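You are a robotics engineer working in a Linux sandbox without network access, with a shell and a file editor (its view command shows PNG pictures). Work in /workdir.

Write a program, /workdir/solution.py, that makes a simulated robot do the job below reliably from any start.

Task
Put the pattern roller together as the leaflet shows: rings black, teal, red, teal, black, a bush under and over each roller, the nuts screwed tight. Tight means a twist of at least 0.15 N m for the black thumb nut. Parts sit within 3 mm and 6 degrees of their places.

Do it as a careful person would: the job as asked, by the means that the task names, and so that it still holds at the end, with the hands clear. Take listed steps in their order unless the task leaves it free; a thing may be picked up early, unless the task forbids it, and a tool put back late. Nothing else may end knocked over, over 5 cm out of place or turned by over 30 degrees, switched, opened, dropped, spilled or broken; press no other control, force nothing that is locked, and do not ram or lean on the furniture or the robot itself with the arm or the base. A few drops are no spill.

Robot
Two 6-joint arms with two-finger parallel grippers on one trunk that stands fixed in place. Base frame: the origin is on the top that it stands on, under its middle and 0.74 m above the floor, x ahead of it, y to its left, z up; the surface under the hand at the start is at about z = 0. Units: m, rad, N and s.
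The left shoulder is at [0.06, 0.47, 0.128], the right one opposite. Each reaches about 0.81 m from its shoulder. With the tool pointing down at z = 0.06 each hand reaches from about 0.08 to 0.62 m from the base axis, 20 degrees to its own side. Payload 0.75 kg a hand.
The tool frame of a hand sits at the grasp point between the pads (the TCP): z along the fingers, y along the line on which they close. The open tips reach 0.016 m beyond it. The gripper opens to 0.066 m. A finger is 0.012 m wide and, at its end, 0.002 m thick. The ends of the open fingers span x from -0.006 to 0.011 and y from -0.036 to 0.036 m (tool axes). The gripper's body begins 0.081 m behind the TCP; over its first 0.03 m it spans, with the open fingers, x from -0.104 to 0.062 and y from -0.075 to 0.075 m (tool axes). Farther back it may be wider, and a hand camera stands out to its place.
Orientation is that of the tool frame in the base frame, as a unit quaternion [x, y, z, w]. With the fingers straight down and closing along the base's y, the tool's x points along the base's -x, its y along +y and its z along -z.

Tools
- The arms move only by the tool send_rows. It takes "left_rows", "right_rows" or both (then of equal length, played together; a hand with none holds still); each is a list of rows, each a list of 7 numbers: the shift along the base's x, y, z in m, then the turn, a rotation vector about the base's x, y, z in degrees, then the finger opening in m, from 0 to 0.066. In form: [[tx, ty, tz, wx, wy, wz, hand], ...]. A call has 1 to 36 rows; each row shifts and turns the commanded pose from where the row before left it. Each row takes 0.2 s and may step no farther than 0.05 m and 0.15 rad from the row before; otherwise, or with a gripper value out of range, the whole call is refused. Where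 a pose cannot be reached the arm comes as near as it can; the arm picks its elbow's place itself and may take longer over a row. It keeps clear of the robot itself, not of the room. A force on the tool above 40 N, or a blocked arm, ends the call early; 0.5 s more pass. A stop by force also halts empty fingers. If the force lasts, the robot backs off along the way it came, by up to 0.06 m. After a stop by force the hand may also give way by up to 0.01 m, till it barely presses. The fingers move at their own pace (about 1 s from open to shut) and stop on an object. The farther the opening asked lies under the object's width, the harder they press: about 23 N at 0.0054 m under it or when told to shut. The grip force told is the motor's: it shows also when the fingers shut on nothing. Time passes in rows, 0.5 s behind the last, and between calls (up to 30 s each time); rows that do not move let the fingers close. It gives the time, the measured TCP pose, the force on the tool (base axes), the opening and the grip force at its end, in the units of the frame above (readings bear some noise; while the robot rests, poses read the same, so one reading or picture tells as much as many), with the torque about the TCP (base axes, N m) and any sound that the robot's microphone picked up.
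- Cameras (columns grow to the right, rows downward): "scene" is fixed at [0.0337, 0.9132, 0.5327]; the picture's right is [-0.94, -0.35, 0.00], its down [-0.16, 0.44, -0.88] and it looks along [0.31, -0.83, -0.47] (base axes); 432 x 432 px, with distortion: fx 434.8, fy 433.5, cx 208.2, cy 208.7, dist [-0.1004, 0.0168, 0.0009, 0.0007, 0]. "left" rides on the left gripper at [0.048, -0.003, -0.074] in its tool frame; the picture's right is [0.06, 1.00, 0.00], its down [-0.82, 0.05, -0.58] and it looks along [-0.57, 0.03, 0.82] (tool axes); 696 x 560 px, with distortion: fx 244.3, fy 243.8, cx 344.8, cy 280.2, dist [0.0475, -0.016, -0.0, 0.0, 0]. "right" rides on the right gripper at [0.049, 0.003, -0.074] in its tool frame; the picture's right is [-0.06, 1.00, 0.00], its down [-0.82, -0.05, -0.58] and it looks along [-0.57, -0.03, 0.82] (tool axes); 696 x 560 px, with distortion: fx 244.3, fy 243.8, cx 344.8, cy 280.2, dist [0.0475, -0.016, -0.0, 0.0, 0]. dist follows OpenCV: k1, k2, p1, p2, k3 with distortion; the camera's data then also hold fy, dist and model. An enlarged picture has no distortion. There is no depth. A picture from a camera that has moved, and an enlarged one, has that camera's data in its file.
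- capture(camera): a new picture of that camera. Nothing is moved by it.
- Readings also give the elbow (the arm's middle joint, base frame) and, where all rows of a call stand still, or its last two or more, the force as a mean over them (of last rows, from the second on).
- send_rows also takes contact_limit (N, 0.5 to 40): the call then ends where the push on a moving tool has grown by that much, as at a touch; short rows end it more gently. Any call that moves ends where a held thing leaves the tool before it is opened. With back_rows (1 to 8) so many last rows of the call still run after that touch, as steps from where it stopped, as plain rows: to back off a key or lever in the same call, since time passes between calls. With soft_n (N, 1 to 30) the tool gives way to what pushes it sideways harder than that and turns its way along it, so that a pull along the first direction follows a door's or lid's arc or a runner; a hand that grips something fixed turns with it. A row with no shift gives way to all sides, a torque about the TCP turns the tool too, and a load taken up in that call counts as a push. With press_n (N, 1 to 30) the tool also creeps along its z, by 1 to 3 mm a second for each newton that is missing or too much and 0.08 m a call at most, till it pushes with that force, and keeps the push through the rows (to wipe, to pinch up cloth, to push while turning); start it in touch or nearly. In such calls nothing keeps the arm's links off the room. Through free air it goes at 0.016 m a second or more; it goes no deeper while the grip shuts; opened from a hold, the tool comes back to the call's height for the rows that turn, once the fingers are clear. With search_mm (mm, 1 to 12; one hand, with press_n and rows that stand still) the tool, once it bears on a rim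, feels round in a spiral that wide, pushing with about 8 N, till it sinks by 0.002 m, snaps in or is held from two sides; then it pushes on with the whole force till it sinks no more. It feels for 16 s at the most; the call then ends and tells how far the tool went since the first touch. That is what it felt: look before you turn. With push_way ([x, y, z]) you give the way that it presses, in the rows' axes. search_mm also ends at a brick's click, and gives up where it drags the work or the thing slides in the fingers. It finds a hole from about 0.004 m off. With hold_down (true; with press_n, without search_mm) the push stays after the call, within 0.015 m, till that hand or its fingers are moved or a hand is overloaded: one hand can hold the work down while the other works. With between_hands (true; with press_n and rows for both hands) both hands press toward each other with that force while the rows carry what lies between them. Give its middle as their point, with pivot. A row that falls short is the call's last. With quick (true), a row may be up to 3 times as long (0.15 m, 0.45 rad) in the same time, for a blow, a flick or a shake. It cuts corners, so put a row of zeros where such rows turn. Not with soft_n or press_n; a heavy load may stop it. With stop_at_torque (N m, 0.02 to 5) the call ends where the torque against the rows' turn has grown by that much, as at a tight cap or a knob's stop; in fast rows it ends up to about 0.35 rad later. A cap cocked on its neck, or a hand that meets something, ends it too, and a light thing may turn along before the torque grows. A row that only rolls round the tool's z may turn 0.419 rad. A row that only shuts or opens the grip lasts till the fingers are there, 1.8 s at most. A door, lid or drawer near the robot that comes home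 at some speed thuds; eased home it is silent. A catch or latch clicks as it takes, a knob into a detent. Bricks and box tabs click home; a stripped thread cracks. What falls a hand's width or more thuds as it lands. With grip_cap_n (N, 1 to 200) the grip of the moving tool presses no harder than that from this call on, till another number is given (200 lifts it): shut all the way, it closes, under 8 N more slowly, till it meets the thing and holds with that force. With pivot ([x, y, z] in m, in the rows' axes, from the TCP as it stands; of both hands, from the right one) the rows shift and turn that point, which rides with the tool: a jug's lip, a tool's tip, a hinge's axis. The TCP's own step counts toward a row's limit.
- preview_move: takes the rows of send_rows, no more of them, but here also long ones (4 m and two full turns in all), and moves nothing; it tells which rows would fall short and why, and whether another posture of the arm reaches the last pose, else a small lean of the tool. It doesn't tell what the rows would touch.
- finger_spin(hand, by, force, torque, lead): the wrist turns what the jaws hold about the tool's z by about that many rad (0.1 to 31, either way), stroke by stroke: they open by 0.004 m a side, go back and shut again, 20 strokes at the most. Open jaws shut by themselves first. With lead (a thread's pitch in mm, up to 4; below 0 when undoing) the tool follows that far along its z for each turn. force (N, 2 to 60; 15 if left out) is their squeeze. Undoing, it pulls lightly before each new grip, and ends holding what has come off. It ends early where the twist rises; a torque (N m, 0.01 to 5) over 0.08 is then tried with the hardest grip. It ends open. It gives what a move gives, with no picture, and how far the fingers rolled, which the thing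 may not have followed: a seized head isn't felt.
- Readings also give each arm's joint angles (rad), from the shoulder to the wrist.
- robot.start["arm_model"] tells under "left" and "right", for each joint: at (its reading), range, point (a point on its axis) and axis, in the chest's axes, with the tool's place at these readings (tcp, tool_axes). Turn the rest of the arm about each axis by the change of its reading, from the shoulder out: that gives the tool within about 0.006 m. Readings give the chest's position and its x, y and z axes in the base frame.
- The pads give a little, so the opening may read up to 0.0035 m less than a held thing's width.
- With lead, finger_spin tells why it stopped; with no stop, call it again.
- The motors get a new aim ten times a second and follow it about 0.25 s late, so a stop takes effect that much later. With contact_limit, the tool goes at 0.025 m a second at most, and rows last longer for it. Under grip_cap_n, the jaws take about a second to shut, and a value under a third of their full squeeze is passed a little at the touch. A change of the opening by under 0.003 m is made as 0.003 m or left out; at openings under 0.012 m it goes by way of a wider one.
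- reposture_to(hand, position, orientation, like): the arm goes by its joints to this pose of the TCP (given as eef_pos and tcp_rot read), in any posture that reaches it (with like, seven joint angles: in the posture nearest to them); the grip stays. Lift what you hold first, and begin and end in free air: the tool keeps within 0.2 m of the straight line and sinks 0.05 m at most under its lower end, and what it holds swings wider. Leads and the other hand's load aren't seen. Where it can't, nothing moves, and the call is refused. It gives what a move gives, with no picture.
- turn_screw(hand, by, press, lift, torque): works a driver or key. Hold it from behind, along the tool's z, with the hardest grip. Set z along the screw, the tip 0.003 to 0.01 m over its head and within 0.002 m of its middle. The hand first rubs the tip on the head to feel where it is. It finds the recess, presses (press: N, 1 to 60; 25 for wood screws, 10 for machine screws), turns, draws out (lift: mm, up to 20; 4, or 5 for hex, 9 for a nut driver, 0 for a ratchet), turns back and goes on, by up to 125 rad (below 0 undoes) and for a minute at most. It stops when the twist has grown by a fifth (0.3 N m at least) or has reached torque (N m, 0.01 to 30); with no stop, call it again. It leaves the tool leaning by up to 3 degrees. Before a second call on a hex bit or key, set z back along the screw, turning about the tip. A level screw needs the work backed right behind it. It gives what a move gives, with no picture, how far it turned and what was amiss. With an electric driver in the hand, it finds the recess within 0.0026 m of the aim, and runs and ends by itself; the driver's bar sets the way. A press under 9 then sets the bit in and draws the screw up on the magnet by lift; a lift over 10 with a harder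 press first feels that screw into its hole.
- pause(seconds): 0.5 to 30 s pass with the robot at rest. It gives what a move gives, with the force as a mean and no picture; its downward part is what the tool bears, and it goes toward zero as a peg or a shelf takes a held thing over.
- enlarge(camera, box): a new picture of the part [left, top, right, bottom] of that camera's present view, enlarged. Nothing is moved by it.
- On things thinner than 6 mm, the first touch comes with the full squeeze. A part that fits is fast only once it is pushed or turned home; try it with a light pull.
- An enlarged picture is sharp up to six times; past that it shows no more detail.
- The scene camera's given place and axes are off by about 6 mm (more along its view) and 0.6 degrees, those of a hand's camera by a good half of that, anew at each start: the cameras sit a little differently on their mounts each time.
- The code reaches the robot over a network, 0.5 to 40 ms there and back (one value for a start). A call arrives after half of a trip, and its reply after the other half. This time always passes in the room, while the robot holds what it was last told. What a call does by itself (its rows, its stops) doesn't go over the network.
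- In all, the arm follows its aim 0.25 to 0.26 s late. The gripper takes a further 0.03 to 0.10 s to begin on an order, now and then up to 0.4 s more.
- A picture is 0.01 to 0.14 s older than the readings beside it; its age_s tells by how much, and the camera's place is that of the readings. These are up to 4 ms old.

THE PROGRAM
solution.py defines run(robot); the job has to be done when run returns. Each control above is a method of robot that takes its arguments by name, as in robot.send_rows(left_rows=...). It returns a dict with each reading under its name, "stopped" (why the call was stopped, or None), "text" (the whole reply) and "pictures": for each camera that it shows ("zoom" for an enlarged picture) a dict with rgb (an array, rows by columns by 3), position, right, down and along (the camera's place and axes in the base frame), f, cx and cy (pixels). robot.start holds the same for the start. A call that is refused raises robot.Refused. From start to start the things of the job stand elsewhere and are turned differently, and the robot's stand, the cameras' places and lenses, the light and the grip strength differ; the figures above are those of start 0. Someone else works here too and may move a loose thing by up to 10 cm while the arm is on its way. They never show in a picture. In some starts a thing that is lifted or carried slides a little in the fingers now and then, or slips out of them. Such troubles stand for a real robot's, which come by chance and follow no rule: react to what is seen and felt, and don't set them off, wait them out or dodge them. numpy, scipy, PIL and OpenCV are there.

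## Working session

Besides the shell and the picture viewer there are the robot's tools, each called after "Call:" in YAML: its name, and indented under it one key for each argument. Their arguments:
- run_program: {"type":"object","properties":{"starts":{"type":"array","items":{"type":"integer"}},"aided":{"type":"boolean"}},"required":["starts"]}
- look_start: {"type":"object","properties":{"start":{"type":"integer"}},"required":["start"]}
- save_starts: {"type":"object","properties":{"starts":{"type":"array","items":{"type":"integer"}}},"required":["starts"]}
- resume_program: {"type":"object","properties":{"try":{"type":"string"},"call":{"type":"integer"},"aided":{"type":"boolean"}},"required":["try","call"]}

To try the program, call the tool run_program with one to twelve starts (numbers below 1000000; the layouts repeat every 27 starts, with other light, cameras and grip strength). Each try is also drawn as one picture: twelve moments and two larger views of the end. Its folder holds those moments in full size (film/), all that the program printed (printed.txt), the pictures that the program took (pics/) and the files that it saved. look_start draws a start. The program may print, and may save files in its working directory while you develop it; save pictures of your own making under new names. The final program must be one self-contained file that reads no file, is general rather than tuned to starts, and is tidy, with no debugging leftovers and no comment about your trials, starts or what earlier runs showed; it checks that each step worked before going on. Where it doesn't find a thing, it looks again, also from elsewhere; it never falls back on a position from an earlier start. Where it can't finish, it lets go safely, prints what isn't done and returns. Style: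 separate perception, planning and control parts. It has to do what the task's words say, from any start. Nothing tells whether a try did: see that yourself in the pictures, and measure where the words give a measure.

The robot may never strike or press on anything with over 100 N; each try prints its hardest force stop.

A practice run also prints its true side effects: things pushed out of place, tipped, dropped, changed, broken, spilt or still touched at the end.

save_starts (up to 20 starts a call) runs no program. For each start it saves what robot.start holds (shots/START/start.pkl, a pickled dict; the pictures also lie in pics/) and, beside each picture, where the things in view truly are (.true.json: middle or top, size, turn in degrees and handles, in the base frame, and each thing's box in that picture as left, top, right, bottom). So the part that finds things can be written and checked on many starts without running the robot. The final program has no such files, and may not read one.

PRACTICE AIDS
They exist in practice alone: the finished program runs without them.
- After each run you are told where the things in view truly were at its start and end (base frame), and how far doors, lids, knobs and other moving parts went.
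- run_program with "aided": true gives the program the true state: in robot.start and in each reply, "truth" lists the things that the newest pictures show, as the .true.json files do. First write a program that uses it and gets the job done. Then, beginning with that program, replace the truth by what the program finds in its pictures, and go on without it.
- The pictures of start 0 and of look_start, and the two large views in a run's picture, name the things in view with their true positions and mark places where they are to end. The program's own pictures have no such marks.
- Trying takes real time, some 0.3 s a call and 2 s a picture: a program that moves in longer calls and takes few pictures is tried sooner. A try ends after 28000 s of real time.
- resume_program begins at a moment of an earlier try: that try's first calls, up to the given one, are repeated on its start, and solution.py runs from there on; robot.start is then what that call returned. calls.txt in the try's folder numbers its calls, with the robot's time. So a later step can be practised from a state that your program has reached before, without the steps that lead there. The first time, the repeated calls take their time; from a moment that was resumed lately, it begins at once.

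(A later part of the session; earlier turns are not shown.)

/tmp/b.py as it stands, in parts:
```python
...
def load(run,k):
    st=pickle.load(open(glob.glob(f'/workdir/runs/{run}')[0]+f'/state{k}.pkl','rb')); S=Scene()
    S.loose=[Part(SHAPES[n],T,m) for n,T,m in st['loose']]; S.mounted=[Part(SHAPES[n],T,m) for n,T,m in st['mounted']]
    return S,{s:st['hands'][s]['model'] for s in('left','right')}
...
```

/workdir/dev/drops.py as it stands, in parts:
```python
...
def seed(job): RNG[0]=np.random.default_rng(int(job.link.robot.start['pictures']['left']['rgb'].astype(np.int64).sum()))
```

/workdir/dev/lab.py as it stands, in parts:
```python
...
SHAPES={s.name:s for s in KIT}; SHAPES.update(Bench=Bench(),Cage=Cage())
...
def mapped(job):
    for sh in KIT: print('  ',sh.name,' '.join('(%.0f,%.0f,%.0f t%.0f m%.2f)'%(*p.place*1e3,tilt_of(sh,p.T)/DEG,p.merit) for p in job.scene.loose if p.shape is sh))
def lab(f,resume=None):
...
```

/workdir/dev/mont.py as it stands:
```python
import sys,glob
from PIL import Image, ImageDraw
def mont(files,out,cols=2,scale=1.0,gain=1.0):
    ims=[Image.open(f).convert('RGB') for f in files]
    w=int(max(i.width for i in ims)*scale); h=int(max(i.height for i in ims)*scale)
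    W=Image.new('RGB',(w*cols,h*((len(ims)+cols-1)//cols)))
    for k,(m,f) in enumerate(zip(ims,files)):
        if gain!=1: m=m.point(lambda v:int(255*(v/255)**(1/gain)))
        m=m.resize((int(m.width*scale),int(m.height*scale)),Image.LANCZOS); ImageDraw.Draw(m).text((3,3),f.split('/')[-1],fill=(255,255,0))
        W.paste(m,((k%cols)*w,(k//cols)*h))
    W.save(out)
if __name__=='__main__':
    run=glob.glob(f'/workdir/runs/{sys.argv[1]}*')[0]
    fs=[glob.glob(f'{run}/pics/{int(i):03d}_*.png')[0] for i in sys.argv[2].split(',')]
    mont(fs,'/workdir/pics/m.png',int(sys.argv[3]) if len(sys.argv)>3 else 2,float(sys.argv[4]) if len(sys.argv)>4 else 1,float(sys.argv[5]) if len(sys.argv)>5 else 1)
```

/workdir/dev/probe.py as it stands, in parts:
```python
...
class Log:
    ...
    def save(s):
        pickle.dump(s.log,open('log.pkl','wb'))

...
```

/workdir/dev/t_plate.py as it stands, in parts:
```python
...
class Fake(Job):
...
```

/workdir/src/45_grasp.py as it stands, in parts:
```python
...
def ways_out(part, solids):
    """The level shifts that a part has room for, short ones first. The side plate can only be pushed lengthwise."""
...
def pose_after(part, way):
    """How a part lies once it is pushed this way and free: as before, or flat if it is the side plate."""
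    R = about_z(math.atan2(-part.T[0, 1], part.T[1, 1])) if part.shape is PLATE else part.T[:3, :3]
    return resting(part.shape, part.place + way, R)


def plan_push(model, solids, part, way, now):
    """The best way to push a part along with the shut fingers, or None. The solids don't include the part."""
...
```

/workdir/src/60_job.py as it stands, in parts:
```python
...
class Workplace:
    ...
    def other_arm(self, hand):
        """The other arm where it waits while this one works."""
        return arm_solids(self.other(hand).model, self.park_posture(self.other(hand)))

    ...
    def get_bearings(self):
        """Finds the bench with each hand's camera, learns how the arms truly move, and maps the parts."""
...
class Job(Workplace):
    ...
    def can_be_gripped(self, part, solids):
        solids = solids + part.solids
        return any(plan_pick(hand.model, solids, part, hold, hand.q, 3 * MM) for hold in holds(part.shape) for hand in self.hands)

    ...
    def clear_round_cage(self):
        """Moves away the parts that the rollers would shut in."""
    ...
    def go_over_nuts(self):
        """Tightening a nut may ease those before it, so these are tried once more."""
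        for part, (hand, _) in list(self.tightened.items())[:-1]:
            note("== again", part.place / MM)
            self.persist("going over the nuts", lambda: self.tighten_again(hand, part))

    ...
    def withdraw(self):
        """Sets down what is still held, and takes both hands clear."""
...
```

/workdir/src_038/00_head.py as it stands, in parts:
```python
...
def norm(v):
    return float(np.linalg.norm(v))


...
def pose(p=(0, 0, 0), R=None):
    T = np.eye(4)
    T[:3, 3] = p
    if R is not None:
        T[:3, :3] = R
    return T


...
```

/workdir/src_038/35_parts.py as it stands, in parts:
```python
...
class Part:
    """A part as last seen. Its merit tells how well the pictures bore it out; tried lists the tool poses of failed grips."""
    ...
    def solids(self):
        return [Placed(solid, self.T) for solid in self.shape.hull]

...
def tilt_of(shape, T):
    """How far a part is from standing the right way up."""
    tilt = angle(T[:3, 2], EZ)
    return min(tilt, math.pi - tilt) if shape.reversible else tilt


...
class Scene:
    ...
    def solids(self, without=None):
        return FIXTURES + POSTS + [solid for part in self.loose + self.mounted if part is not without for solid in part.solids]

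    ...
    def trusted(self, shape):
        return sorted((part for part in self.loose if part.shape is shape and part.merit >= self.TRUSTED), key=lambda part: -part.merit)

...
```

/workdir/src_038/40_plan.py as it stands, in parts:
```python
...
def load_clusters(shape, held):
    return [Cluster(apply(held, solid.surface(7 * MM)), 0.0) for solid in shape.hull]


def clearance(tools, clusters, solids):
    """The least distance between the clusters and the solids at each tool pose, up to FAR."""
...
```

```bash
cd /workdir && cat > dev/t_plate2.py <<'E'
import sys; sys.path.insert(0,'/workdir/dev')
from t_plate import *
for s in sys.argv[1:]:
    st=pickle.load(open(glob.glob(f'/workdir/runs/{s}')[0]+'/state_end.pkl','rb')); j=Fake()
    for h in j.hands: h.model=st['hands'][h.side]['model']
    j.scene.loose=[Part(SHAPES[n],T,m) for n,T,m in st['loose']]; j.scene.mounted=[Part(SHAPES[n],T,m) for n,T,m in st['mounted']]
    print(s,[(p.shape.name[:5],np.round(p.place/MM),round(p.merit,2)) for p in j.scene.loose if norm(p.place)<.26])
    part=j.scene.trusted(PLATE)[0]; solids=j.scene.solids(part); print(' tilt',tilt_of(PLATE,part.T)/DEG,'axis',part.T[:3,1].round(2).tolist())
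    for way in ways_out(part,solids):
        T=pose_after(part,way); c=clearance(T,load_clusters(PLATE,pose()),solids)[0]; g=c>0 and j.can_be_gripped(Part(PLATE,T),solids)
        print('  ',way/MM,'%.1f'%(c/MM),g,g and [plan_push(h.model,solids+j.other_arm(h),part,way,h.q) is not None for h in j.hands])
E
python dev/t_plate2.py 039_start29 039_start30 039_start33 039_start34
```

```text
039_start29 [('black', array([ 50., 138.,  23.]), 0.75), ('thumb', array([ -12., -217.,   25.]), np.float64(0.88)), ('side ', array([57., 24., 17.]), 0.82)]
 tilt 0.7446660971856873 axis [-0.01, 1.0, -0.0]
   [  0.3 -30.    0. ] 0.9 False False
   [ -0. -30.  -0.] 0.6 False False
   [  0.5 -60.    0. ] 1.1 False False
   [ -0. -60.  -0.] 0.6 False False
   [  0.8 -90.    0. ] 1.4 False False
   [ -0. -90.  -0.] 0.6 False False
   [   1. -120.    0.] 1.6 False False
   [  -0. -120.   -0.] 0.6 False False
   [   1.3 -150.     0. ] 1.9 False False
   [  -0. -150.   -0.] 0.6 False False
   [   1.6 -180.     0. ] 5.6 True [False, False]
   [  -0. -180.   -0.] 4.2 True [False, False]
039_start30 [('teal ', array([-57., 227.,  21.]), np.float64(0.74)), ('white', array([84., 49., 20.]), 0.95), ('teal ', array([-85., 159.,  19.]), np.float64(0.74)), ('white', array([109.,  64.,  18.]), np.float64(0.58)), ('side ', array([ 79., -15.,  24.]), 0.92)]
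 tilt 5.763247681566034 axis [-0.3, -0.95, -0.1]
   [ -9.1 -28.6  -0. ] -0.9 False False
   [ 0. 30.  0.] -4.6 False False
   [-18.2 -57.2  -0. ] 0.1 False False
   [-27.3 -85.8  -0. ] -1.0 False False
   [ -36.3 -114.4   -0. ] 0.0 False False
   [ -45.4 -143.    -0. ] 4.0 False False
   [ -54.5 -171.5   -0. ] 26.6 False False
039_start33 [('black', array([149., 197.,  22.]), 0.67), ('white', array([59., 15., 21.]), 0.88), ('white', array([48., 34., 19.]), np.float64(0.6)), ('side ', array([85., 47., 24.]), 0.85)]
 tilt 22.29889675784487 axis [0.02, 1.0, 0.0]
   [ 0.5 30.   0. ] -3.0 False False
   [ -0.5 -30.   -0. ] -3.1 False False
   [ 0. 30.  0.] -3.0 False False
   [ -0. -30.  -0.] -3.1 False False
   [ 1. 60.  0.] 0.4 True [False, False]
   [ -1. -60.  -0.] -4.1 False False
   [ 0. 60.  0.] 0.4 True [False, False]
   [ -0. -60.  -0.] -4.1 False False
   [ 1.4 90.   0. ] 15.6 True [False, False]
   [ -1.4 -90.   -0. ] -2.6 False False
   [ 0. 90.  0.] 17.0 True [False, False]
   [ -0. -90.  -0.] -2.6 False False
   [  1.9 120.    0. ] 14.8 True [False, False]
   [  -1.9 -120.    -0. ] -4.2 False False
   [  0. 120.   0.] 16.8 True [False, False]
   [  -0. -120.   -0.] -4.2 False False
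   [  2.4 150.    0. ] 14.8 True [False, False]
   [  -2.4 -150.    -0. ] -2.5 False False
   [  0. 150.   0.] 17.2 True [False, False]
   [  -0. -150.   -0.] -2.6 False False
   [  2.9 180.    0. ] 11.0 True [False, False]
   [  -2.9 -180.    -0. ] 23.2 False False
   [  0. 180.   0.] 8.3 True [False, False]
   [  -0. -180.   -0.] 22.3 False False
039_start34 [('foam ', array([  56., -203.,   63.]), np.float64(0.64)), ('white', array([72., 60., 20.]), 0.93), ('thumb', array([ -42., -194.,   24.]), np.float64(0.85)), ('white', array([59., 69., 18.]), np.float64(0.58)), ('side ', array([ 75., -10.,  18.]), 0.71)]
 tilt 5.381498413700187 axis [0.0, 1.0, 0.0]
   [ 0. 30.  0.] -3.8 False False
   [ -0. -30.  -0.] 0.9 False False
   [ 0. 30.  0.] -3.8 False False
   [ -0. -30.  -0.] 0.9 False False
   [ 0. 60.  0.] -3.8 False False
   [ -0. -60.  -0.] 0.9 False False
   [ 0. 60.  0.] -3.8 False False
   [ -0. -60.  -0.] 0.9 False False
   [ 0.1 90.   0. ] -3.8 False False
   [ -0.1 -90.   -0. ] 2.3 False False
   [ 0. 90.  0.] -3.8 False False
   [ -0. -90.  -0.] 2.3 False False
   [  0.1 120.    0. ] -3.8 False False
   [  -0.1 -120.    -0. ] -4.5 False False
   [  0. 120.   0.] -3.8 False False
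   [  -0. -120.   -0.] -4.5 False False
   [  0.1 150.    0. ] -3.3 False False
   [  0. 150.   0.] -3.3 False False
   [  0.1 180.    0. ] -5.0 False False
   [  0. 180.   0.] -5.0 False False
```

```bash
cd /workdir && cat > dev/drop_stub.py <<'E'
import sys; sys.path.insert(0,'/workdir/dev')
from drops import *
def main(job):
    seed(job); job.get_bearings(); mapped(job); REACH[:]=0.01,0.10
    WANT[0]=lambda part: RNG[0].random()<{BUSH:.25,FOAM:.5,HANDLE:.55,PLATE:.55,NUT:.25}.get(part.shape,.25)
    try: job.clear_round_cage(); job.do(STEPS); job.go_over_nuts()
    finally: job.withdraw()
run=lab(main)
E
cp dev/drop_stub.py solution.py; python -c "import solution"
```

```text
(no output)
```

Call:
run_program:
  starts: [38,39,40,41,42,43,44,45,46,47,49,53]

```text
start 38: the program ran to its end; ended at 542 s after 302 calls; force stops 0; side effects: none; picture: runs/040_start38/film.png
truly, at the start (base frame, m): white bush middle [0.488, 0.035, 0.019], turned 66.0 degrees; white bush middle [0.528, 0.324, 0.005], turned -116.0 degrees; white bush middle [0.407, 0.351, 0.019], turned 116.0 degrees; white bush middle [0.348, 0.385, 0.019], turned 12.0 degrees; foam feed roller middle [0.453, -0.12, 0.062], turned -41.0 degrees; black stripe ring middle [0.238, 0.404, 0.021], turned -176.0 degrees; teal dot ring middle [0.25, 0.316, 0.023], turned -41.0 degrees; red leaf ring middle [0.263, 0.095, 0.032], turned -10.0 degrees; teal dot ring middle [0.169, 0.09, 0.017], turned -7.0 degrees; black stripe ring middle [0.359, 0.219, 0.021], turned 96.0 degrees; roller handle middle [0.238, -0.262, 0.043], turned 16.0 degrees; blue side plate middle [0.455, 0.04, 0.029], turned -90.0 degrees; black thumb nut middle [0.496, -0.215, 0.024], turned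 96.0 degrees; black thumb nut middle [0.245, -0.333, 0.024], turned 22.0 degrees; black thumb nut middle [0.232, -0.072, 0.024], turned -174.0 degrees; cork block middle [0.35, -0.49, 0.014], turned 0.0 degrees
truly, at the end (base frame, m): white bush middle [0.528, 0.324, 0.005], turned -116.0 degrees; white bush middle [0.33, 0.04, 0.046], turned -164.0 degrees; white bush middle [0.348, 0.385, 0.019], turned 12.0 degrees; foam feed roller middle [0.453, -0.12, 0.062], turned -41.0 degrees; black stripe ring middle [0.33, 0.094, 0.139], turned 107.0 degrees; teal dot ring middle [0.329, 0.093, 0.124], turned -62.0 degrees; red leaf ring middle [0.329, 0.094, 0.098], turned 77.0 degrees; teal dot ring middle [0.329, 0.094, 0.071], turned 85.0 degrees; black stripe ring middle [0.33, 0.093, 0.056], turned 68.0 degrees; roller handle middle [0.238, -0.262, 0.043], turned 16.0 degrees; blue side plate middle [0.455, 0.04, 0.029], turned -90.0 degrees; black thumb nut middle [0.496, -0.215, 0.024], turned 96.0 degrees; black thumb nut middle [0.245, -0.333, 0.024], turned 22.0 degrees; black thumb nut middle [0.232, -0.072, 0.024], turned -174.0 degrees; cork block middle [0.35, -0.49, 0.014], turned 0.0 degrees; putty tub middle [0.345, -0.575, 0.019], turned -90.0 degrees

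start 39: the program ran to its end; ended at 1553 s after 1006 calls; force stops 0; side effects: none; picture: runs/040_start39/film.png
truly, at the start (base frame, m): white bush middle [0.335, -0.086, 0.019], turned 25.0 degrees; white bush middle [0.503, 0.429, 0.019], turned -114.0 degrees; white bush middle [0.495, 0.331, 0.019], turned 25.0 degrees; white bush middle [0.42, 0.318, 0.019], turned -62.0 degrees; foam feed roller middle [0.339, -0.187, 0.062], turned 57.0 degrees; black stripe ring middle [0.245, 0.419, 0.021], turned -136.0 degrees; teal dot ring middle [0.288, 0.328, 0.023], turned 107.0 degrees; red leaf ring middle [0.293, 0.179, 0.032], turned 96.0 degrees; teal dot ring middle [0.18, 0.162, 0.021], turned 153.0 degrees; black stripe ring middle [0.396, 0.219, 0.021], turned -137.0 degrees; roller handle middle [0.265, -0.277, 0.07], turned -90.0 degrees; blue side plate middle [0.455, 0.04, 0.029], turned -90.0 degrees; black thumb nut middle [0.436, -0.273, 0.024], turned 8.0 degrees; black thumb nut middle [0.28, -0.063, 0.024], turned 116.0 degrees; black thumb nut middle [0.203, -0.167, 0.024], turned -32.0 degrees; roller cage middle [0.33, 0.04, 0.094], turned -90.0 degrees
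truly, at the end (base frame, m): foam feed roller middle [0.33, 0.041, 0.098], turned -158.0 degrees; black stripe ring middle [0.331, 0.093, 0.056], turned 108.0 degrees; teal dot ring middle [0.331, 0.094, 0.124], turned 71.0 degrees; red leaf ring middle [0.331, 0.094, 0.098], turned 91.0 degrees; teal dot ring middle [0.331, 0.094, 0.071], turned -101.0 degrees; black stripe ring middle [0.331, 0.093, 0.139], turned -164.0 degrees; roller handle middle [0.329, -0.073, 0.098], turned -90.0 degrees; blue side plate middle [0.33, 0.041, 0.159], turned -90.0 degrees; black thumb nut middle [0.33, -0.012, 0.172], turned -115.0 degrees; black thumb nut middle [0.33, 0.041, 0.171], turned 2.0 degrees; black thumb nut middle [0.33, 0.094, 0.171], turned -160.0 degrees; cork block middle [0.35, -0.49, 0.014], turned 0.0 degrees; putty tub middle [0.345, -0.575, 0.019], turned -90.0 degrees; chalk box middle [0.35, -0.658, 0.011], turned 0.0 degrees; green t-shirt middle [0.106, -0.715, 0.042], its own corners (two of the hem, then the upper outer ends) [[-0.017, -0.717, 0.004], [0.121, -0.695, 0.001], [0.014, -0.841, 0.002], [0.033, -0.653, 0.001]], the middle of its top edge [0.235, -0.744, 0.004], 13% lying open; red scrap tray middle [0.155, 0.735, 0.018], turned -90.0 degrees

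start 40: the program ran to its end; ended at 1558 s after 1035 calls; force stops 0; side effects: none; picture: runs/040_start40/film.png
truly, at the start (base frame, m): white bush middle [0.338, 0.228, 0.019], turned 82.0 degrees; white bush middle [0.499, 0.271, 0.019], turned 148.0 degrees; white bush middle [0.448, 0.325, 0.019], turned 127.0 degrees; white bush middle [0.372, 0.413, 0.019], turned -29.0 degrees; foam feed roller middle [0.343, -0.106, 0.062], turned -176.0 degrees; black stripe ring middle [0.45, 0.392, 0.021], turned -110.0 degrees; teal dot ring middle [0.266, 0.34, 0.023], turned -128.0 degrees; red leaf ring middle [0.172, 0.293, 0.028], turned -35.0 degrees; teal dot ring middle [0.177, 0.119, 0.02], turned -164.0 degrees; black stripe ring middle [0.4, 0.172, 0.021], turned 18.0 degrees; roller handle middle [0.265, -0.277, 0.07], turned -90.0 degrees; blue side plate middle [0.455, 0.04, 0.029], turned -90.0 degrees; black thumb nut middle [0.492, -0.36, 0.024], turned -23.0 degrees; black thumb nut middle [0.318, -0.437, 0.01], turned 162.0 degrees; black thumb nut middle [0.246, -0.163, 0.024], turned 25.0 degrees; cork block middle [0.35, -0.49, 0.014], turned 0.0 degrees
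truly, at the end (base frame, m): foam feed roller middle [0.33, 0.039, 0.098], turned -122.0 degrees; black stripe ring middle [0.331, 0.093, 0.139], turned -156.0 degrees; teal dot ring middle [0.331, 0.093, 0.124], turned -158.0 degrees; red leaf ring middle [0.331, 0.093, 0.098], turned 81.0 degrees; teal dot ring middle [0.331, 0.092, 0.071], turned -59.0 degrees; black stripe ring middle [0.331, 0.092, 0.057], turned 26.0 degrees; roller handle middle [0.329, -0.074, 0.098], turned -90.0 degrees; blue side plate middle [0.33, 0.04, 0.159], turned -90.0 degrees; black thumb nut middle [0.33, 0.04, 0.171], turned -111.0 degrees; black thumb nut middle [0.33, -0.013, 0.172], turned 123.0 degrees; black thumb nut middle [0.33, 0.093, 0.171], turned -133.0 degrees; cork block middle [0.35, -0.49, 0.014], turned 0.0 degrees; putty tub middle [0.345, -0.575, 0.019], turned -90.0 degrees; chalk box middle [0.35, -0.658, 0.011], turned 0.0 degrees; green t-shirt middle [0.106, -0.715, 0.042], its own corners (two of the hem, then the upper outer ends) [[-0.017, -0.717, 0.004], [0.121, -0.695, 0.001], [0.014, -0.841, 0.002], [0.033, -0.653, 0.001]], the middle of its top edge [0.235, -0.745, 0.004], 13% lying open; red scrap tray middle [0.155, 0.735, 0.018], turned -90.0 degrees

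start 41: the program ran to its end; ended at 1803 s after 1197 calls; force stops 0; side effects: none; picture: runs/040_start41/film.png
truly, at the start (base frame, m): white bush middle [0.475, -0.064, 0.019], turned -112.0 degrees; white bush middle [0.445, 0.402, 0.019], turned -45.0 degrees; white bush middle [0.212, 0.438, 0.019], turned 120.0 degrees; white bush middle [0.419, 0.264, 0.019], turned -4.0 degrees; foam feed roller middle [0.413, -0.081, 0.062], turned 129.0 degrees; black stripe ring middle [0.229, 0.378, 0.021], turned -180.0 degrees; teal dot ring middle [0.271, 0.244, 0.023], turned 106.0 degrees; red leaf ring middle [0.205, 0.066, 0.032], turned 10.0 degrees; teal dot ring middle [0.178, 0.245, 0.02], turned 138.0 degrees; black stripe ring middle [0.382, 0.203, 0.021], turned -91.0 degrees; roller handle middle [0.265, -0.277, 0.07], turned -90.0 degrees; blue side plate middle [0.455, 0.04, 0.029], turned -90.0 degrees; black thumb nut middle [0.512, -0.324, 0.024], turned -53.0 degrees; black thumb nut middle [0.377, -0.284, 0.024], turned -136.0 degrees; black thumb nut middle [0.172, -0.26, 0.015], turned 107.0 degrees; roller cage middle [0.33, 0.04, 0.094], turned -90.0 degrees
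truly, at the end (base frame, m): foam feed roller middle [0.33, 0.04, 0.098], turned 77.0 degrees; black stripe ring middle [0.33, 0.093, 0.14], turned 134.0 degrees; teal dot ring middle [0.33, 0.093, 0.072], turned 165.0 degrees; red leaf ring middle [0.33, 0.093, 0.098], turned 5.0 degrees; teal dot ring middle [0.33, 0.093, 0.125], turned -163.0 degrees; black stripe ring middle [0.33, 0.092, 0.057], turned -75.0 degrees; roller handle middle [0.33, -0.074, 0.098], turned -90.0 degrees; blue side plate middle [0.33, 0.04, 0.159], turned -90.0 degrees; black thumb nut middle [0.33, 0.093, 0.171], turned -106.0 degrees; black thumb nut middle [0.33, 0.04, 0.171], turned -129.0 degrees; black thumb nut middle [0.33, -0.013, 0.172], turned -146.0 degrees; cork block middle [0.35, -0.49, 0.014], turned 0.0 degrees; putty tub middle [0.345, -0.575, 0.019], turned -90.0 degrees; chalk box middle [0.35, -0.658, 0.011], turned 0.0 degrees; green t-shirt middle [0.106, -0.715, 0.042], its own corners (two of the hem, then the upper outer ends) [[-0.017, -0.717, 0.004], [0.121, -0.695, 0.001], [0.014, -0.841, 0.002], [0.033, -0.653, 0.001]], the middle of its top edge [0.235, -0.744, 0.004], 13% lying open; red scrap tray middle [0.155, 0.735, 0.018], turned -90.0 degrees

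start 42: the program ran to its end; ended at 1454 s after 737 calls; force stops 0; side effects: none; picture: runs/040_start42/film.png
truly, at the start (base frame, m): white bush middle [0.393, 0.096, 0.019], turned 101.0 degrees; white bush middle [0.278, 0.448, 0.011], turned -164.0 degrees; white bush middle [0.522, 0.428, 0.012], turned 52.0 degrees; white bush middle [0.393, 0.403, 0.019], turned -107.0 degrees; foam feed roller middle [0.416, -0.112, 0.062], turned 164.0 degrees; black stripe ring middle [0.43, 0.264, 0.021], turned -151.0 degrees; teal dot ring middle [0.178, 0.12, 0.02], turned -65.0 degrees; red leaf ring middle [0.266, 0.086, 0.032], turned -177.0 degrees; teal dot ring middle [0.244, 0.317, 0.023], turned -56.0 degrees; black stripe ring middle [0.372, 0.17, 0.021], turned -163.0 degrees; roller handle middle [0.265, -0.277, 0.07], turned -90.0 degrees; blue side plate middle [0.455, 0.04, 0.029], turned -90.0 degrees; black thumb nut middle [0.432, -0.255, 0.024], turned -79.0 degrees; black thumb nut middle [0.313, -0.252, 0.024], turned -120.0 degrees; black thumb nut middle [0.191, -0.163, 0.024], turned -69.0 degrees; roller cage middle [0.33, 0.04, 0.094], turned -90.0 degrees
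truly, at the end (base frame, m): white bush middle [0.329, 0.094, 0.15], turned -130.0 degrees; white bush middle [0.33, 0.041, 0.151], turned -128.0 degrees; foam feed roller middle [0.33, 0.041, 0.098], turned 105.0 degrees; black stripe ring middle [0.329, 0.093, 0.139], turned -168.0 degrees; teal dot ring middle [0.33, 0.094, 0.071], turned 43.0 degrees; red leaf ring middle [0.329, 0.094, 0.098], turned 137.0 degrees; teal dot ring middle [0.329, 0.094, 0.124], turned -71.0 degrees; black stripe ring middle [0.33, 0.093, 0.056], turned 152.0 degrees; roller handle middle [0.272, -0.301, 0.063], turned -96.0 degrees; blue side plate middle [0.455, 0.04, 0.029], turned -90.0 degrees; black thumb nut middle [0.432, -0.255, 0.024], turned -79.0 degrees; black thumb nut middle [0.313, -0.252, 0.024], turned -120.0 degrees; black thumb nut middle [0.191, -0.163, 0.024], turned -69.0 degrees; cork block middle [0.35, -0.49, 0.014], turned 0.0 degrees; putty tub middle [0.345, -0.575, 0.019], turned -90.0 degrees; chalk box middle [0.35, -0.658, 0.011], turned 0.0 degrees

start 43: the program ran to its end; ended at 1735 s after 1135 calls; force stops 0; side effects: none; picture: runs/040_start43/film.png
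truly, at the start (base frame, m): white bush middle [0.421, 0.169, 0.019], turned -40.0 degrees; white bush middle [0.526, 0.45, 0.005], turned -137.0 degrees; white bush middle [0.202, 0.412, 0.019], turned 36.0 degrees; white bush middle [0.424, 0.391, 0.019], turned 139.0 degrees; foam feed roller middle [0.433, -0.11, 0.062], turned 77.0 degrees; black stripe ring middle [0.494, 0.361, 0.021], turned 170.0 degrees; teal dot ring middle [0.169, 0.039, 0.017], turned -179.0 degrees; red leaf ring middle [0.228, 0.293, 0.032], turned 77.0 degrees; teal dot ring middle [0.221, 0.118, 0.023], turned -123.0 degrees; black stripe ring middle [0.463, 0.237, 0.021], turned -91.0 degrees; roller handle middle [0.214, -0.066, 0.043], turned 38.0 degrees; blue side plate middle [0.455, 0.04, 0.029], turned -90.0 degrees; black thumb nut middle [0.507, -0.258, 0.024], turned -82.0 degrees; black thumb nut middle [0.305, -0.333, 0.024], turned -143.0 degrees; black thumb nut middle [0.356, -0.42, 0.01], turned 29.0 degrees; cork block middle [0.35, -0.49, 0.014], turned 0.0 degrees
truly, at the end (base frame, m): foam feed roller middle [0.329, 0.039, 0.098], turned -168.0 degrees; black stripe ring middle [0.331, 0.093, 0.139], turned 89.0 degrees; teal dot ring middle [0.331, 0.093, 0.124], turned -151.0 degrees; red leaf ring middle [0.331, 0.093, 0.098], turned 93.0 degrees; teal dot ring middle [0.331, 0.093, 0.071], turned 165.0 degrees; black stripe ring middle [0.331, 0.092, 0.056], turned -93.0 degrees; roller handle middle [0.329, -0.074, 0.098], turned -90.0 degrees; blue side plate middle [0.33, 0.04, 0.159], turned -90.0 degrees; black thumb nut middle [0.33, 0.093, 0.171], turned -109.0 degrees; black thumb nut middle [0.33, 0.04, 0.171], turned 122.0 degrees;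 black thumb nut middle [0.33, -0.013, 0.172], turned 29.0 degrees; cork block middle [0.35, -0.49, 0.014], turned 0.0 degrees; putty tub middle [0.345, -0.575, 0.019], turned -90.0 degrees; chalk box middle [0.35, -0.658, 0.011], turned 0.0 degrees; green t-shirt middle [0.106, -0.715, 0.042], its own corners (two of the hem, then the upper outer ends) [[-0.017, -0.717, 0.004], [0.121, -0.695, 0.001], [0.014, -0.841, 0.002], [0.033, -0.653, 0.001]], the middle of its top edge [0.235, -0.745, 0.004], 13% lying open; red scrap tray middle [0.155, 0.735, 0.018], turned -90.0 degrees

start 44: the program ran to its end; ended at 1574 s after 1035 calls; force stops 0; side effects: none; picture: runs/040_start44/film.png
truly, at the start (base frame, m): white bush middle [0.421, 0.162, 0.019], turned 52.0 degrees; white bush middle [0.368, 0.371, 0.019], turned -58.0 degrees; white bush middle [0.442, 0.453, 0.005], turned -5.0 degrees; white bush middle [0.476, 0.381, 0.019], turned 46.0 degrees; foam feed roller middle [0.381, -0.082, 0.062], turned -83.0 degrees; black stripe ring middle [0.188, 0.376, 0.021], turned 168.0 degrees; teal dot ring middle [0.246, 0.119, 0.023], turned -104.0 degrees; red leaf ring middle [0.19, 0.28, 0.032], turned -114.0 degrees; teal dot ring middle [0.283, 0.238, 0.023], turned -80.0 degrees; black stripe ring middle [0.365, 0.24, 0.021], turned -90.0 degrees; roller handle middle [0.227, -0.109, 0.043], turned 34.0 degrees; blue side plate middle [0.455, 0.04, 0.029], turned -90.0 degrees; black thumb nut middle [0.507, -0.391, 0.024], turned -88.0 degrees; black thumb nut middle [0.414, -0.298, 0.024], turned 7.0 degrees; black thumb nut middle [0.131, -0.011, 0.012], turned -100.0 degrees; roller cage middle [0.33, 0.04, 0.094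], turned -90.0 degrees
truly, at the end (base frame, m): foam feed roller middle [0.329, 0.04, 0.098], turned -48.0 degrees; black stripe ring middle [0.33, 0.093, 0.056], turned 103.0 degrees; teal dot ring middle [0.33, 0.093, 0.071], turned -164.0 degrees; red leaf ring middle [0.33, 0.093, 0.098], turned -129.0 degrees; teal dot ring middle [0.33, 0.093, 0.124], turned -93.0 degrees; black stripe ring middle [0.33, 0.093, 0.139], turned -117.0 degrees; roller handle middle [0.329, -0.074, 0.098], turned -90.0 degrees; blue side plate middle [0.33, 0.04, 0.159], turned -91.0 degrees; black thumb nut middle [0.33, -0.013, 0.172], turned -156.0 degrees; black thumb nut middle [0.33, 0.04, 0.171], turned -24.0 degrees; black thumb nut middle [0.33, 0.093, 0.171], turned -149.0 degrees; cork block middle [0.35, -0.49, 0.014], turned 0.0 degrees; putty tub middle [0.345, -0.575, 0.019], turned -90.0 degrees; chalk box middle [0.35, -0.658, 0.011], turned 0.0 degrees; green t-shirt middle [0.106, -0.715, 0.042], its own corners (two of the hem, then the upper outer ends) [[-0.017, -0.717, 0.004], [0.121, -0.695, 0.001], [0.014, -0.841, 0.002], [0.033, -0.653, 0.001]], the middle of its top edge [0.235, -0.744, 0.004], 13% lying open; red scrap tray middle [0.155, 0.735, 0.018], turned -90.0 degrees

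start 45: the program ran to its end; ended at 1496 s after 994 calls; force stops 0; side effects: none; picture: runs/040_start45/film.png
truly, at the start (base frame, m): white bush middle [0.376, 0.169, 0.019], turned -34.0 degrees; white bush middle [0.196, 0.366, 0.019], turned -133.0 degrees; white bush middle [0.377, 0.453, 0.005], turned -71.0 degrees; white bush middle [0.538, 0.318, 0.005], turned 18.0 degrees; foam feed roller middle [0.328, -0.18, 0.062], turned -159.0 degrees; black stripe ring middle [0.417, 0.344, 0.021], turned 103.0 degrees; teal dot ring middle [0.277, 0.168, 0.023], turned -104.0 degrees; red leaf ring middle [0.277, 0.264, 0.032], turned 80.0 degrees; teal dot ring middle [0.181, 0.201, 0.021], turned 146.0 degrees; black stripe ring middle [0.443, 0.23, 0.021], turned 7.0 degrees; roller handle middle [0.215, 0.007, 0.043], turned 7.0 degrees; blue side plate middle [0.455, 0.04, 0.029], turned -90.0 degrees; black thumb nut middle [0.495, -0.298, 0.024], turned -22.0 degrees; black thumb nut middle [0.222, -0.099, 0.024], turned -81.0 degrees; black thumb nut middle [0.395, -0.208, 0.024], turned -53.0 degrees; roller cage middle [0.33, 0.04, 0.094], turned -90.0 degrees
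truly, at the end (base frame, m): foam feed roller middle [0.33, 0.04, 0.098], turned 166.0 degrees; black stripe ring middle [0.331, 0.093, 0.056], turned -11.0 degrees; teal dot ring middle [0.331, 0.093, 0.124], turned -125.0 degrees; red leaf ring middle [0.331, 0.093, 0.098], turned 43.0 degrees; teal dot ring middle [0.331, 0.093, 0.071], turned 118.0 degrees; black stripe ring middle [0.331, 0.093, 0.139], turned -24.0 degrees; roller handle middle [0.329, -0.074, 0.098], turned -90.0 degrees; blue side plate middle [0.329, 0.04, 0.159], turned -91.0 degrees; black thumb nut middle [0.33, -0.013, 0.172], turned -115.0 degrees; black thumb nut middle [0.33, 0.093, 0.171], turned 166.0 degrees; black thumb nut middle [0.33, 0.04, 0.172], turned -119.0 degrees; cork block middle [0.35, -0.49, 0.014], turned 0.0 degrees; putty tub middle [0.345, -0.575, 0.019], turned -90.0 degrees; chalk box middle [0.35, -0.658, 0.011], turned 0.0 degrees; green t-shirt middle [0.106, -0.715, 0.042], its own corners (two of the hem, then the upper outer ends) [[-0.017, -0.717, 0.004], [0.121, -0.695, 0.001], [0.014, -0.841, 0.002], [0.033, -0.653, 0.001]], the middle of its top edge [0.235, -0.745, 0.004], 13% lying open; red scrap tray middle [0.155, 0.735, 0.018], turned -90.0 degrees

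start 46: the program ran to its end; ended at 1350 s after 689 calls; force stops 0; side effects: none; picture: runs/040_start46/film.png
truly, at the start (base frame, m): white bush middle [0.492, 0.189, 0.019], turned 167.0 degrees; white bush middle [0.483, 0.345, 0.019], turned -89.0 degrees; white bush middle [0.364, 0.388, 0.019], turned 12.0 degrees; white bush middle [0.485, 0.386, 0.019], turned -81.0 degrees; foam feed roller middle [0.363, -0.114, 0.062], turned -129.0 degrees; black stripe ring middle [0.205, 0.426, 0.021], turned -79.0 degrees; teal dot ring middle [0.215, 0.198, 0.023], turned 20.0 degrees; red leaf ring middle [0.166, 0.314, 0.026], turned 143.0 degrees; teal dot ring middle [0.265, 0.295, 0.023], turned -90.0 degrees; black stripe ring middle [0.347, 0.195, 0.021], turned -144.0 degrees; roller handle middle [0.177, -0.174, 0.043], turned -81.0 degrees; blue side plate middle [0.455, 0.04, 0.029], turned -90.0 degrees; black thumb nut middle [0.499, -0.316, 0.024], turned -110.0 degrees; black thumb nut middle [0.197, -0.273, 0.024], turned -36.0 degrees; black thumb nut middle [0.427, -0.433, 0.01], turned -82.0 degrees; roller cage middle [0.33, 0.04, 0.094], turned -90.0 degrees
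truly, at the end (base frame, m): white bush middle [0.331, 0.04, 0.151], turned 135.0 degrees; white bush middle [0.33, 0.093, 0.15], turned -30.0 degrees; foam feed roller middle [0.33, 0.04, 0.098], turned 171.0 degrees; black stripe ring middle [0.33, 0.093, 0.139], turned 35.0 degrees; teal dot ring middle [0.33, 0.093, 0.071], turned 113.0 degrees; red leaf ring middle [0.329, 0.093, 0.098], turned -94.0 degrees; teal dot ring middle [0.33, 0.093, 0.124], turned -106.0 degrees; black stripe ring middle [0.329, 0.093, 0.056], turned 170.0 degrees; roller handle middle [0.126, -0.207, 0.014], turned -54.0 degrees; blue side plate middle [0.455, 0.04, 0.029], turned -90.0 degrees; black thumb nut middle [0.499, -0.316, 0.024], turned -110.0 degrees; black thumb nut middle [0.197, -0.273, 0.024], turned -36.0 degrees; black thumb nut middle [0.427, -0.433, 0.01], turned -82.0 degrees; cork block middle [0.35, -0.49, 0.014], turned 0.0 degrees; putty tub middle [0.345, -0.575, 0.019], turned -90.0 degrees; chalk box middle [0.35, -0.658, 0.011], turned 0.0 degrees

start 47: the program ran to its end; ended at 1521 s after 992 calls; force stops 0; side effects: none; picture: runs/040_start47/film.png
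truly, at the start (base frame, m): white bush middle [0.397, -0.027, 0.019], turned -61.0 degrees; white bush middle [0.483, 0.411, 0.019], turned -21.0 degrees; white bush middle [0.314, 0.447, 0.012], turned 171.0 degrees; white bush middle [0.542, 0.276, 0.005], turned 42.0 degrees; foam feed roller middle [0.382, -0.118, 0.062], turned -44.0 degrees; black stripe ring middle [0.29, 0.384, 0.021], turned 83.0 degrees; teal dot ring middle [0.179, 0.28, 0.021], turned -48.0 degrees; red leaf ring middle [0.365, 0.34, 0.032], turned -90.0 degrees; teal dot ring middle [0.245, 0.089, 0.023], turned 79.0 degrees; black stripe ring middle [0.353, 0.225, 0.021], turned 118.0 degrees; roller handle middle [0.265, -0.277, 0.07], turned -90.0 degrees; blue side plate middle [0.455, 0.04, 0.029], turned -90.0 degrees; black thumb nut middle [0.474, -0.351, 0.024], turned 111.0 degrees; black thumb nut middle [0.211, -0.225, 0.024], turned 57.0 degrees; black thumb nut middle [0.273, -0.031, 0.024], turned -1.0 degrees; roller cage middle [0.33, 0.04, 0.094], turned -90.0 degrees
truly, at the end (base frame, m): foam feed roller middle [0.33, 0.04, 0.098], turned 57.0 degrees; black stripe ring middle [0.331, 0.093, 0.139], turned 50.0 degrees; teal dot ring middle [0.33, 0.093, 0.124], turned 73.0 degrees; red leaf ring middle [0.331, 0.093, 0.098], turned -140.0 degrees; teal dot ring middle [0.33, 0.093, 0.071], turned 60.0 degrees; black stripe ring middle [0.331, 0.093, 0.056], turned 45.0 degrees; roller handle middle [0.329, -0.074, 0.098], turned -90.0 degrees; blue side plate middle [0.33, 0.04, 0.159], turned -90.0 degrees; black thumb nut middle [0.33, -0.013, 0.172], turned 51.0 degrees; black thumb nut middle [0.33, 0.093, 0.171], turned -154.0 degrees; black thumb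 nut middle [0.33, 0.04, 0.171], turned -89.0 degrees; cork block middle [0.35, -0.49, 0.014], turned 0.0 degrees; putty tub middle [0.345, -0.575, 0.019], turned -90.0 degrees; chalk box middle [0.35, -0.658, 0.011], turned 0.0 degrees; green t-shirt middle [0.106, -0.715, 0.042], its own corners (two of the hem, then the upper outer ends) [[-0.017, -0.717, 0.004], [0.121, -0.695, 0.001], [0.014, -0.841, 0.002], [0.033, -0.653, 0.001]], the middle of its top edge [0.235, -0.744, 0.004], 13% lying open; red scrap tray middle [0.155, 0.735, 0.018], turned -90.0 degrees

start 49: the program ran to its end; ended at 1570 s after 1022 calls; force stops 0; side effects: none; picture: runs/040_start49/film.png
truly, at the start (base frame, m): white bush middle [0.508, 0.02, 0.019], turned -99.0 degrees; white bush middle [0.431, 0.341, 0.019], turned -116.0 degrees; white bush middle [0.438, 0.259, 0.019], turned -170.0 degrees; foam feed roller middle [0.32, -0.153, 0.062], turned -20.0 degrees; black stripe ring middle [0.205, 0.407, 0.021], turned 94.0 degrees; teal dot ring middle [0.25, 0.134, 0.023], turned -24.0 degrees; red leaf ring middle [0.365, 0.34, 0.032], turned -90.0 degrees; teal dot ring middle [0.266, 0.321, 0.023], turned 0.0 degrees; black stripe ring middle [0.339, 0.168, 0.021], turned 0.0 degrees; roller handle middle [0.187, -0.225, 0.043], turned 7.0 degrees; blue side plate middle [0.455, 0.04, 0.029], turned -90.0 degrees; black thumb nut middle [0.51, -0.285, 0.024], turned 108.0 degrees; black thumb nut middle [0.22, -0.088, 0.024], turned 24.0 degrees; black thumb nut middle [0.151, -0.116, 0.01], turned 0.0 degrees; roller cage middle [0.33, 0.04, 0.094], turned -90.0 degrees; roller board middle [0.35, 0.02, 0.027], turned -90.0 degrees
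truly, at the end (base frame, m): foam feed roller middle [0.33, 0.041, 0.098], turned -55.0 degrees; black stripe ring middle [0.331, 0.093, 0.139], turned 16.0 degrees; teal dot ring middle [0.331, 0.093, 0.071], turned -75.0 degrees; red leaf ring middle [0.331, 0.093, 0.098], turned -143.0 degrees; teal dot ring middle [0.331, 0.093, 0.124], turned -34.0 degrees; black stripe ring middle [0.33, 0.094, 0.056], turned -40.0 degrees; roller handle middle [0.329, -0.074, 0.098], turned -90.0 degrees; blue side plate middle [0.33, 0.04, 0.159], turned -91.0 degrees; black thumb nut middle [0.33, -0.013, 0.172], turned -107.0 degrees; black thumb nut middle [0.33, 0.093, 0.171], turned 138.0 degrees; black thumb nut middle [0.33, 0.04, 0.171], turned -99.0 degrees; cork block middle [0.35, -0.49, 0.014], turned 0.0 degrees; putty tub middle [0.345, -0.575, 0.019], turned -90.0 degrees; chalk box middle [0.35, -0.658, 0.011], turned 0.0 degrees; green t-shirt middle [0.106, -0.715, 0.042], its own corners (two of the hem, then the upper outer ends) [[-0.017, -0.717, 0.004], [0.121, -0.695, 0.001], [0.014, -0.841, 0.002], [0.033, -0.653, 0.001]], the middle of its top edge [0.235, -0.744, 0.004], 13% lying open; red scrap tray middle [0.155, 0.735, 0.018], turned -90.0 degrees

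start 53: the program ran to its end; ended at 1723 s after 1146 calls; force stops 0; side effects: none; picture: runs/040_start53/film.png
truly, at the start (base frame, m): white bush middle [0.402, 0.152, 0.019], turned -43.0 degrees; white bush middle [0.513, 0.339, 0.019], turned -149.0 degrees; white bush middle [0.306, 0.463, 0.005], turned -54.0 degrees; white bush middle [0.484, 0.433, 0.019], turned 103.0 degrees; foam feed roller middle [0.434, -0.106, 0.062], turned -91.0 degrees; black stripe ring middle [0.181, 0.386, 0.019], turned -120.0 degrees; teal dot ring middle [0.215, 0.219, 0.023], turned -66.0 degrees; red leaf ring middle [0.172, 0.083, 0.028], turned 127.0 degrees; teal dot ring middle [0.201, 0.301, 0.023], turned 2.0 degrees; black stripe ring middle [0.341, 0.216, 0.021], turned -14.0 degrees; roller handle middle [0.265, -0.277, 0.07], turned -90.0 degrees; blue side plate middle [0.455, 0.04, 0.029], turned -90.0 degrees; black thumb nut middle [0.472, -0.311, 0.024], turned -109.0 degrees; black thumb nut middle [0.214, -0.244, 0.024], turned -104.0 degrees; black thumb nut middle [0.407, -0.358, 0.024], turned -32.0 degrees; cork block middle [0.35, -0.49, 0.014], turned 0.0 degrees
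truly, at the end (base frame, m): foam feed roller middle [0.33, 0.04, 0.098], turned -5.0 degrees; black stripe ring middle [0.33, 0.093, 0.139], turned -80.0 degrees; teal dot ring middle [0.33, 0.092, 0.071], turned 22.0 degrees; red leaf ring middle [0.331, 0.092, 0.098], turned -110.0 degrees; teal dot ring middle [0.33, 0.093, 0.124], turned -16.0 degrees; black stripe ring middle [0.331, 0.093, 0.056], turned -85.0 degrees; roller handle middle [0.329, -0.074, 0.098], turned -90.0 degrees; blue side plate middle [0.33, 0.04, 0.159], turned -90.0 degrees; black thumb nut middle [0.33, 0.093, 0.171], turned -35.0 degrees; black thumb nut middle [0.33, 0.04, 0.171], turned -135.0 degrees; black thumb nut middle [0.33, -0.013, 0.172], turned -6.0 degrees; cork block middle [0.35, -0.49, 0.014], turned 0.0 degrees; putty tub middle [0.345, -0.575, 0.019], turned -90.0 degrees; chalk box middle [0.35, -0.658, 0.011], turned 0.0 degrees; green t-shirt middle [0.106, -0.715, 0.042], its own corners (two of the hem, then the upper outer ends) [[-0.017, -0.717, 0.004], [0.121, -0.695, 0.001], [0.014, -0.841, 0.002], [0.033, -0.653, 0.001]], the middle of its top edge [0.235, -0.745, 0.004], 13% lying open; red scrap tray middle [0.155, 0.735, 0.018], turned -90.0 degrees
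```

```bash
cd /workdir && grep -c DROP runs/040_*/out.txt | tr '\n' ' ' | sed 's/runs.040_start//g;s/.out.txt//g'; echo; grep -h DROP runs/040_*/out.txt | awk '{print $4,$5}' | sed 's/ 0\.[0-9]*//' | sort | uniq -c | tr '\n' ';'; echo; echo; tail -22 runs/040_start38/out.txt | cut -c1-160; for s in 42 46; do echo "--- $s"; sed -n '/== handle/,$p' runs/040_start$s/out.txt | grep -v "settled\|^  File\|^    \|Traceback\|^$\| left \[\| cage \| above \| down \| seat \[" | uniq | cut -c1-140 | head -34; done; grep -h -v "^ *[0-9]* p[0-9]\|^  \|test drop\|^$\|Traceback" runs/040_start{39,40,41,43,44,45,47,49,53}/out.txt | sort | uniq -c
```

```text
38:3 39:6 40:7 41:9 42:4 43:13 44:7 45:7 46:4 47:9 49:6 53:8 
      6 black ring;      8 foam roller;     12 handle;      3 red ring;      7 side plate;      7 teal ring;     21 thumb nut;     19 white bush;

foam roller, middle rod: there is nowhere to look from
foam roller, middle rod: there is nowhere to look from
foam roller, middle rod: there is nowhere to look from
Traceback (most recent call last):
  File "/workdir/dev/lab.py", line 68, in run
    try: f(job)
         ~^^^^^
  File "solution.py", line 6, in main
    try: job.clear_round_cage(); job.do(STEPS); job.go_over_nuts()
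                                 ~~~~~~^^^^^^^
  File "/workdir/src/60_job.py", line 618, in do
    self.do_step(*step)
    ~~~~~~~~~~~~^^^^^^^
  File "/workdir/dev/lab.py", line 54, in _do_step
    return _ds(s,*step)
  File "/workdir/src/60_job.py", line 595, in do_step
    self.persist(f"{shape.name}, {STUD_NAMES[stud]}", lambda: self.mount(seat, shape, count))
    ~~~~~~~~~~~~^^^^^^^^^^^^^^^^^^^^^^^^^^^^^^^^^^^^^^^^^^^^^^^^^^^^^^^^^^^^^^^^^^^^^^^^^^^^^
  File "/workdir/src/60_job.py", line 575, in persist
    raise Trouble(f"one step kept failing ({task})")
lab.Trouble: one step kept failing (foam roller, middle rod)
 542 p83 end cpu 95
--- 42
 709 p109 == handle square post
 709 p109 step 10 call 411 cpu 109
 718 p111 examine handle [(0.85, 2)] [ -64.9 -256.    70.8]
 718 p111 plan right 0.22 [-0.5  0.  -0.9] 0.036 0.037
 725 p112 before 0.77 439 [ 1.4 -1.6 -0.3] [-0.2 -0.1  0.3]
 730 p112 at part [ 1.4 -0.2 -0.8]
 731 p112 grip 23.30 33.20
 733 p113 held 0.73 368 [-0.8 -0.1  0.1] [0.1 0.2 0. ]
 735 p113 DROP handle 0.025 [ -56.4 -227.5  209. ] 0.000
handle, square post: the right arm was held up: test drop
handle, square post: no handle was found
lab.Trouble: one step kept failing (handle, square post)
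1454 p245 end cpu 276
--- 46
 636 p98 == handle square post
 636 p98 step 10 call 384 cpu 102
 644 p100 examine handle [(0.61, 15)] [-161.7 -156.9   59.7]
 649 p102 examine handle [(0.69, 15)] [-161.8 -157.4   60.2]
 649 p102 plan right 0.30 [-0.5  0.  -0.9] 0.036 0.037
 656 p103 before 0.67 451 [ 0.1  1.  -0.8] [ 0.5 -0.2  0.3]
 662 p103 at part [-0.6 -1.1  0.5]
 663 p103 grip 23.10 32.00
 664 p104 held 0.76 385 [-0.5  0.   0.1] [0.1 0.  0.2]
 667 p104 DROP handle 0.012 [-158.5 -167.8  164.7] 0.000
handle, square post: the right arm was held up: test drop
 680 p107 examine handle [(0.62, 15)] [-160.7 -155.8   59.1]
 686 p109 examine handle [(0.7, 15)] [-160.4 -156.5   60.1]
 686 p109 plan right 0.29 [-0.5  0.  -0.9] 0.036 0.037
 692 p110 before 0.66 448 [-0.3  0.5 -0.7] [ 0.5 -0.2  0.3]
 698 p110 at part [ 0.6 -1.9 -0.9]
 699 p110 grip 23.10 31.20
 701 p111 held 0.77 385 [-0.8 -0.2 -0.2] [0.2 0.  0.2]
 704 p111 DROP handle 0.068 [-143.  -144.6  207.8] 0.000
handle, square post: the right arm was held up: test drop
handle, square post: no handle was found
lab.Trouble: one step kept failing (handle, square post)
1350 p221 end cpu 258
      8 foam roller, middle rod: the foam roller isn't where it was
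      1 handle, square post: the handle isn't where it was
      1 thumb nut, end rod: the fingers missed the thumb nut
      1 thumb nut, end rod: the left wrist was held up: stopped in row 6 (left hand): the held thing left the tool; the commanded pose is now the measured one
      1 thumb nut, end rod: the thumb nut isn't on its stud
      2 thumb nut, end rod: the thumb nut isn't where it was
      1 thumb nut, middle rod: the thumb nut isn't where it was
      1 thumb nut, square post: the thumb nut isn't where it was
```

```bash
cd /workdir && sed -n '/== foam/,$p' runs/040_start38/out.txt | head -14 | cut -c1-150; python - <<'E'
import sys; sys.path.insert(0,'dev')
from lab import *
for r in ('38','42','46'):
    st=pickle.load(open(f'runs/040_start{r}/state_end.pkl','rb'))
    print(r,[(n[:5],np.round(T[:3,3]/MM),round(float(m),2),round(tilt_of(SHAPES[n],T)/DEG)) for n,T,m in st['loose']])
E
python dev/mv.py 040_start42 114,115,116,117,118,119 3 0.6 && cp pics/m.png pics/m1.png; python dev/mv.py 040_start46 112,113,114,115,116,117 3 0.6; python -c "
from PIL import Image
a,b=Image.open('pics/m1.png'),Image.open('pics/m.png'); W=Image.new('RGB',(a.width,a.height+b.height)); W.paste(a,(0,0)); W.paste(b,(0,a.height)); W.save('pics/m.png')"
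```

```text
 536 p83 == foam roller middle rod
 536 p83 step 7 call 301 cpu 93
foam roller, middle rod: there is nowhere to look from
foam roller, middle rod: there is nowhere to look from
foam roller, middle rod: there is nowhere to look from
foam roller, middle rod: there is nowhere to look from
foam roller, middle rod: there is nowhere to look from
foam roller, middle rod: there is nowhere to look from
foam roller, middle rod: there is nowhere to look from
foam roller, middle rod: there is nowhere to look from
foam roller, middle rod: there is nowhere to look from
foam roller, middle rod: there is nowhere to look from
foam roller, middle rod: there is nowhere to look from
foam roller, middle rod: there is nowhere to look from
38 [('foam ', array([ 124., -161.,   63.]), 0.88, 0), ('side ', array([126.,   0.,  28.]), 0.8, 3), ('handl', array([-150., -320.,   58.]), 0.74, 14), ('white', array([ 18., 345.,  20.]), 0.7, 1), ('white', array([198., 284.,   6.]), 0.7, 1), ('thumb', array([ -99., -113.,   24.]), 0.97, 1), ('thumb', array([ -85., -373.,   25.]), 0.94, 2), ('thumb', array([ 166., -255.,   25.]), 0.82, 1), ('white', array([187., 285.,  26.]), 0.53, 52)]
42 [('side ', array([126.,  -1.,  26.]), 0.83, 3), ('thumb', array([ 102., -296.,   23.]), 0.84, 1), ('thumb', array([ -17., -293.,   24.]), 0.83, 4), ('thumb', array([-140., -203.,   24.]), 0.71, 3), ('handl', array([ -56., -228.,   71.]), 0.0, 0), ('thumb', array([ -24., -343.,   26.]), 0.53, 95)]
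46 [('side ', array([126.,   0.,  28.]), 0.86, 3), ('thumb', array([-133., -313.,   25.]), 0.89, 2), ('thumb', array([ 169., -356.,   25.]), 0.88, 0), ('thumb', array([  97., -473.,   11.]), 0.71, 3), ('handl', array([-143., -145.,   71.]), 0.0, 0)]
```

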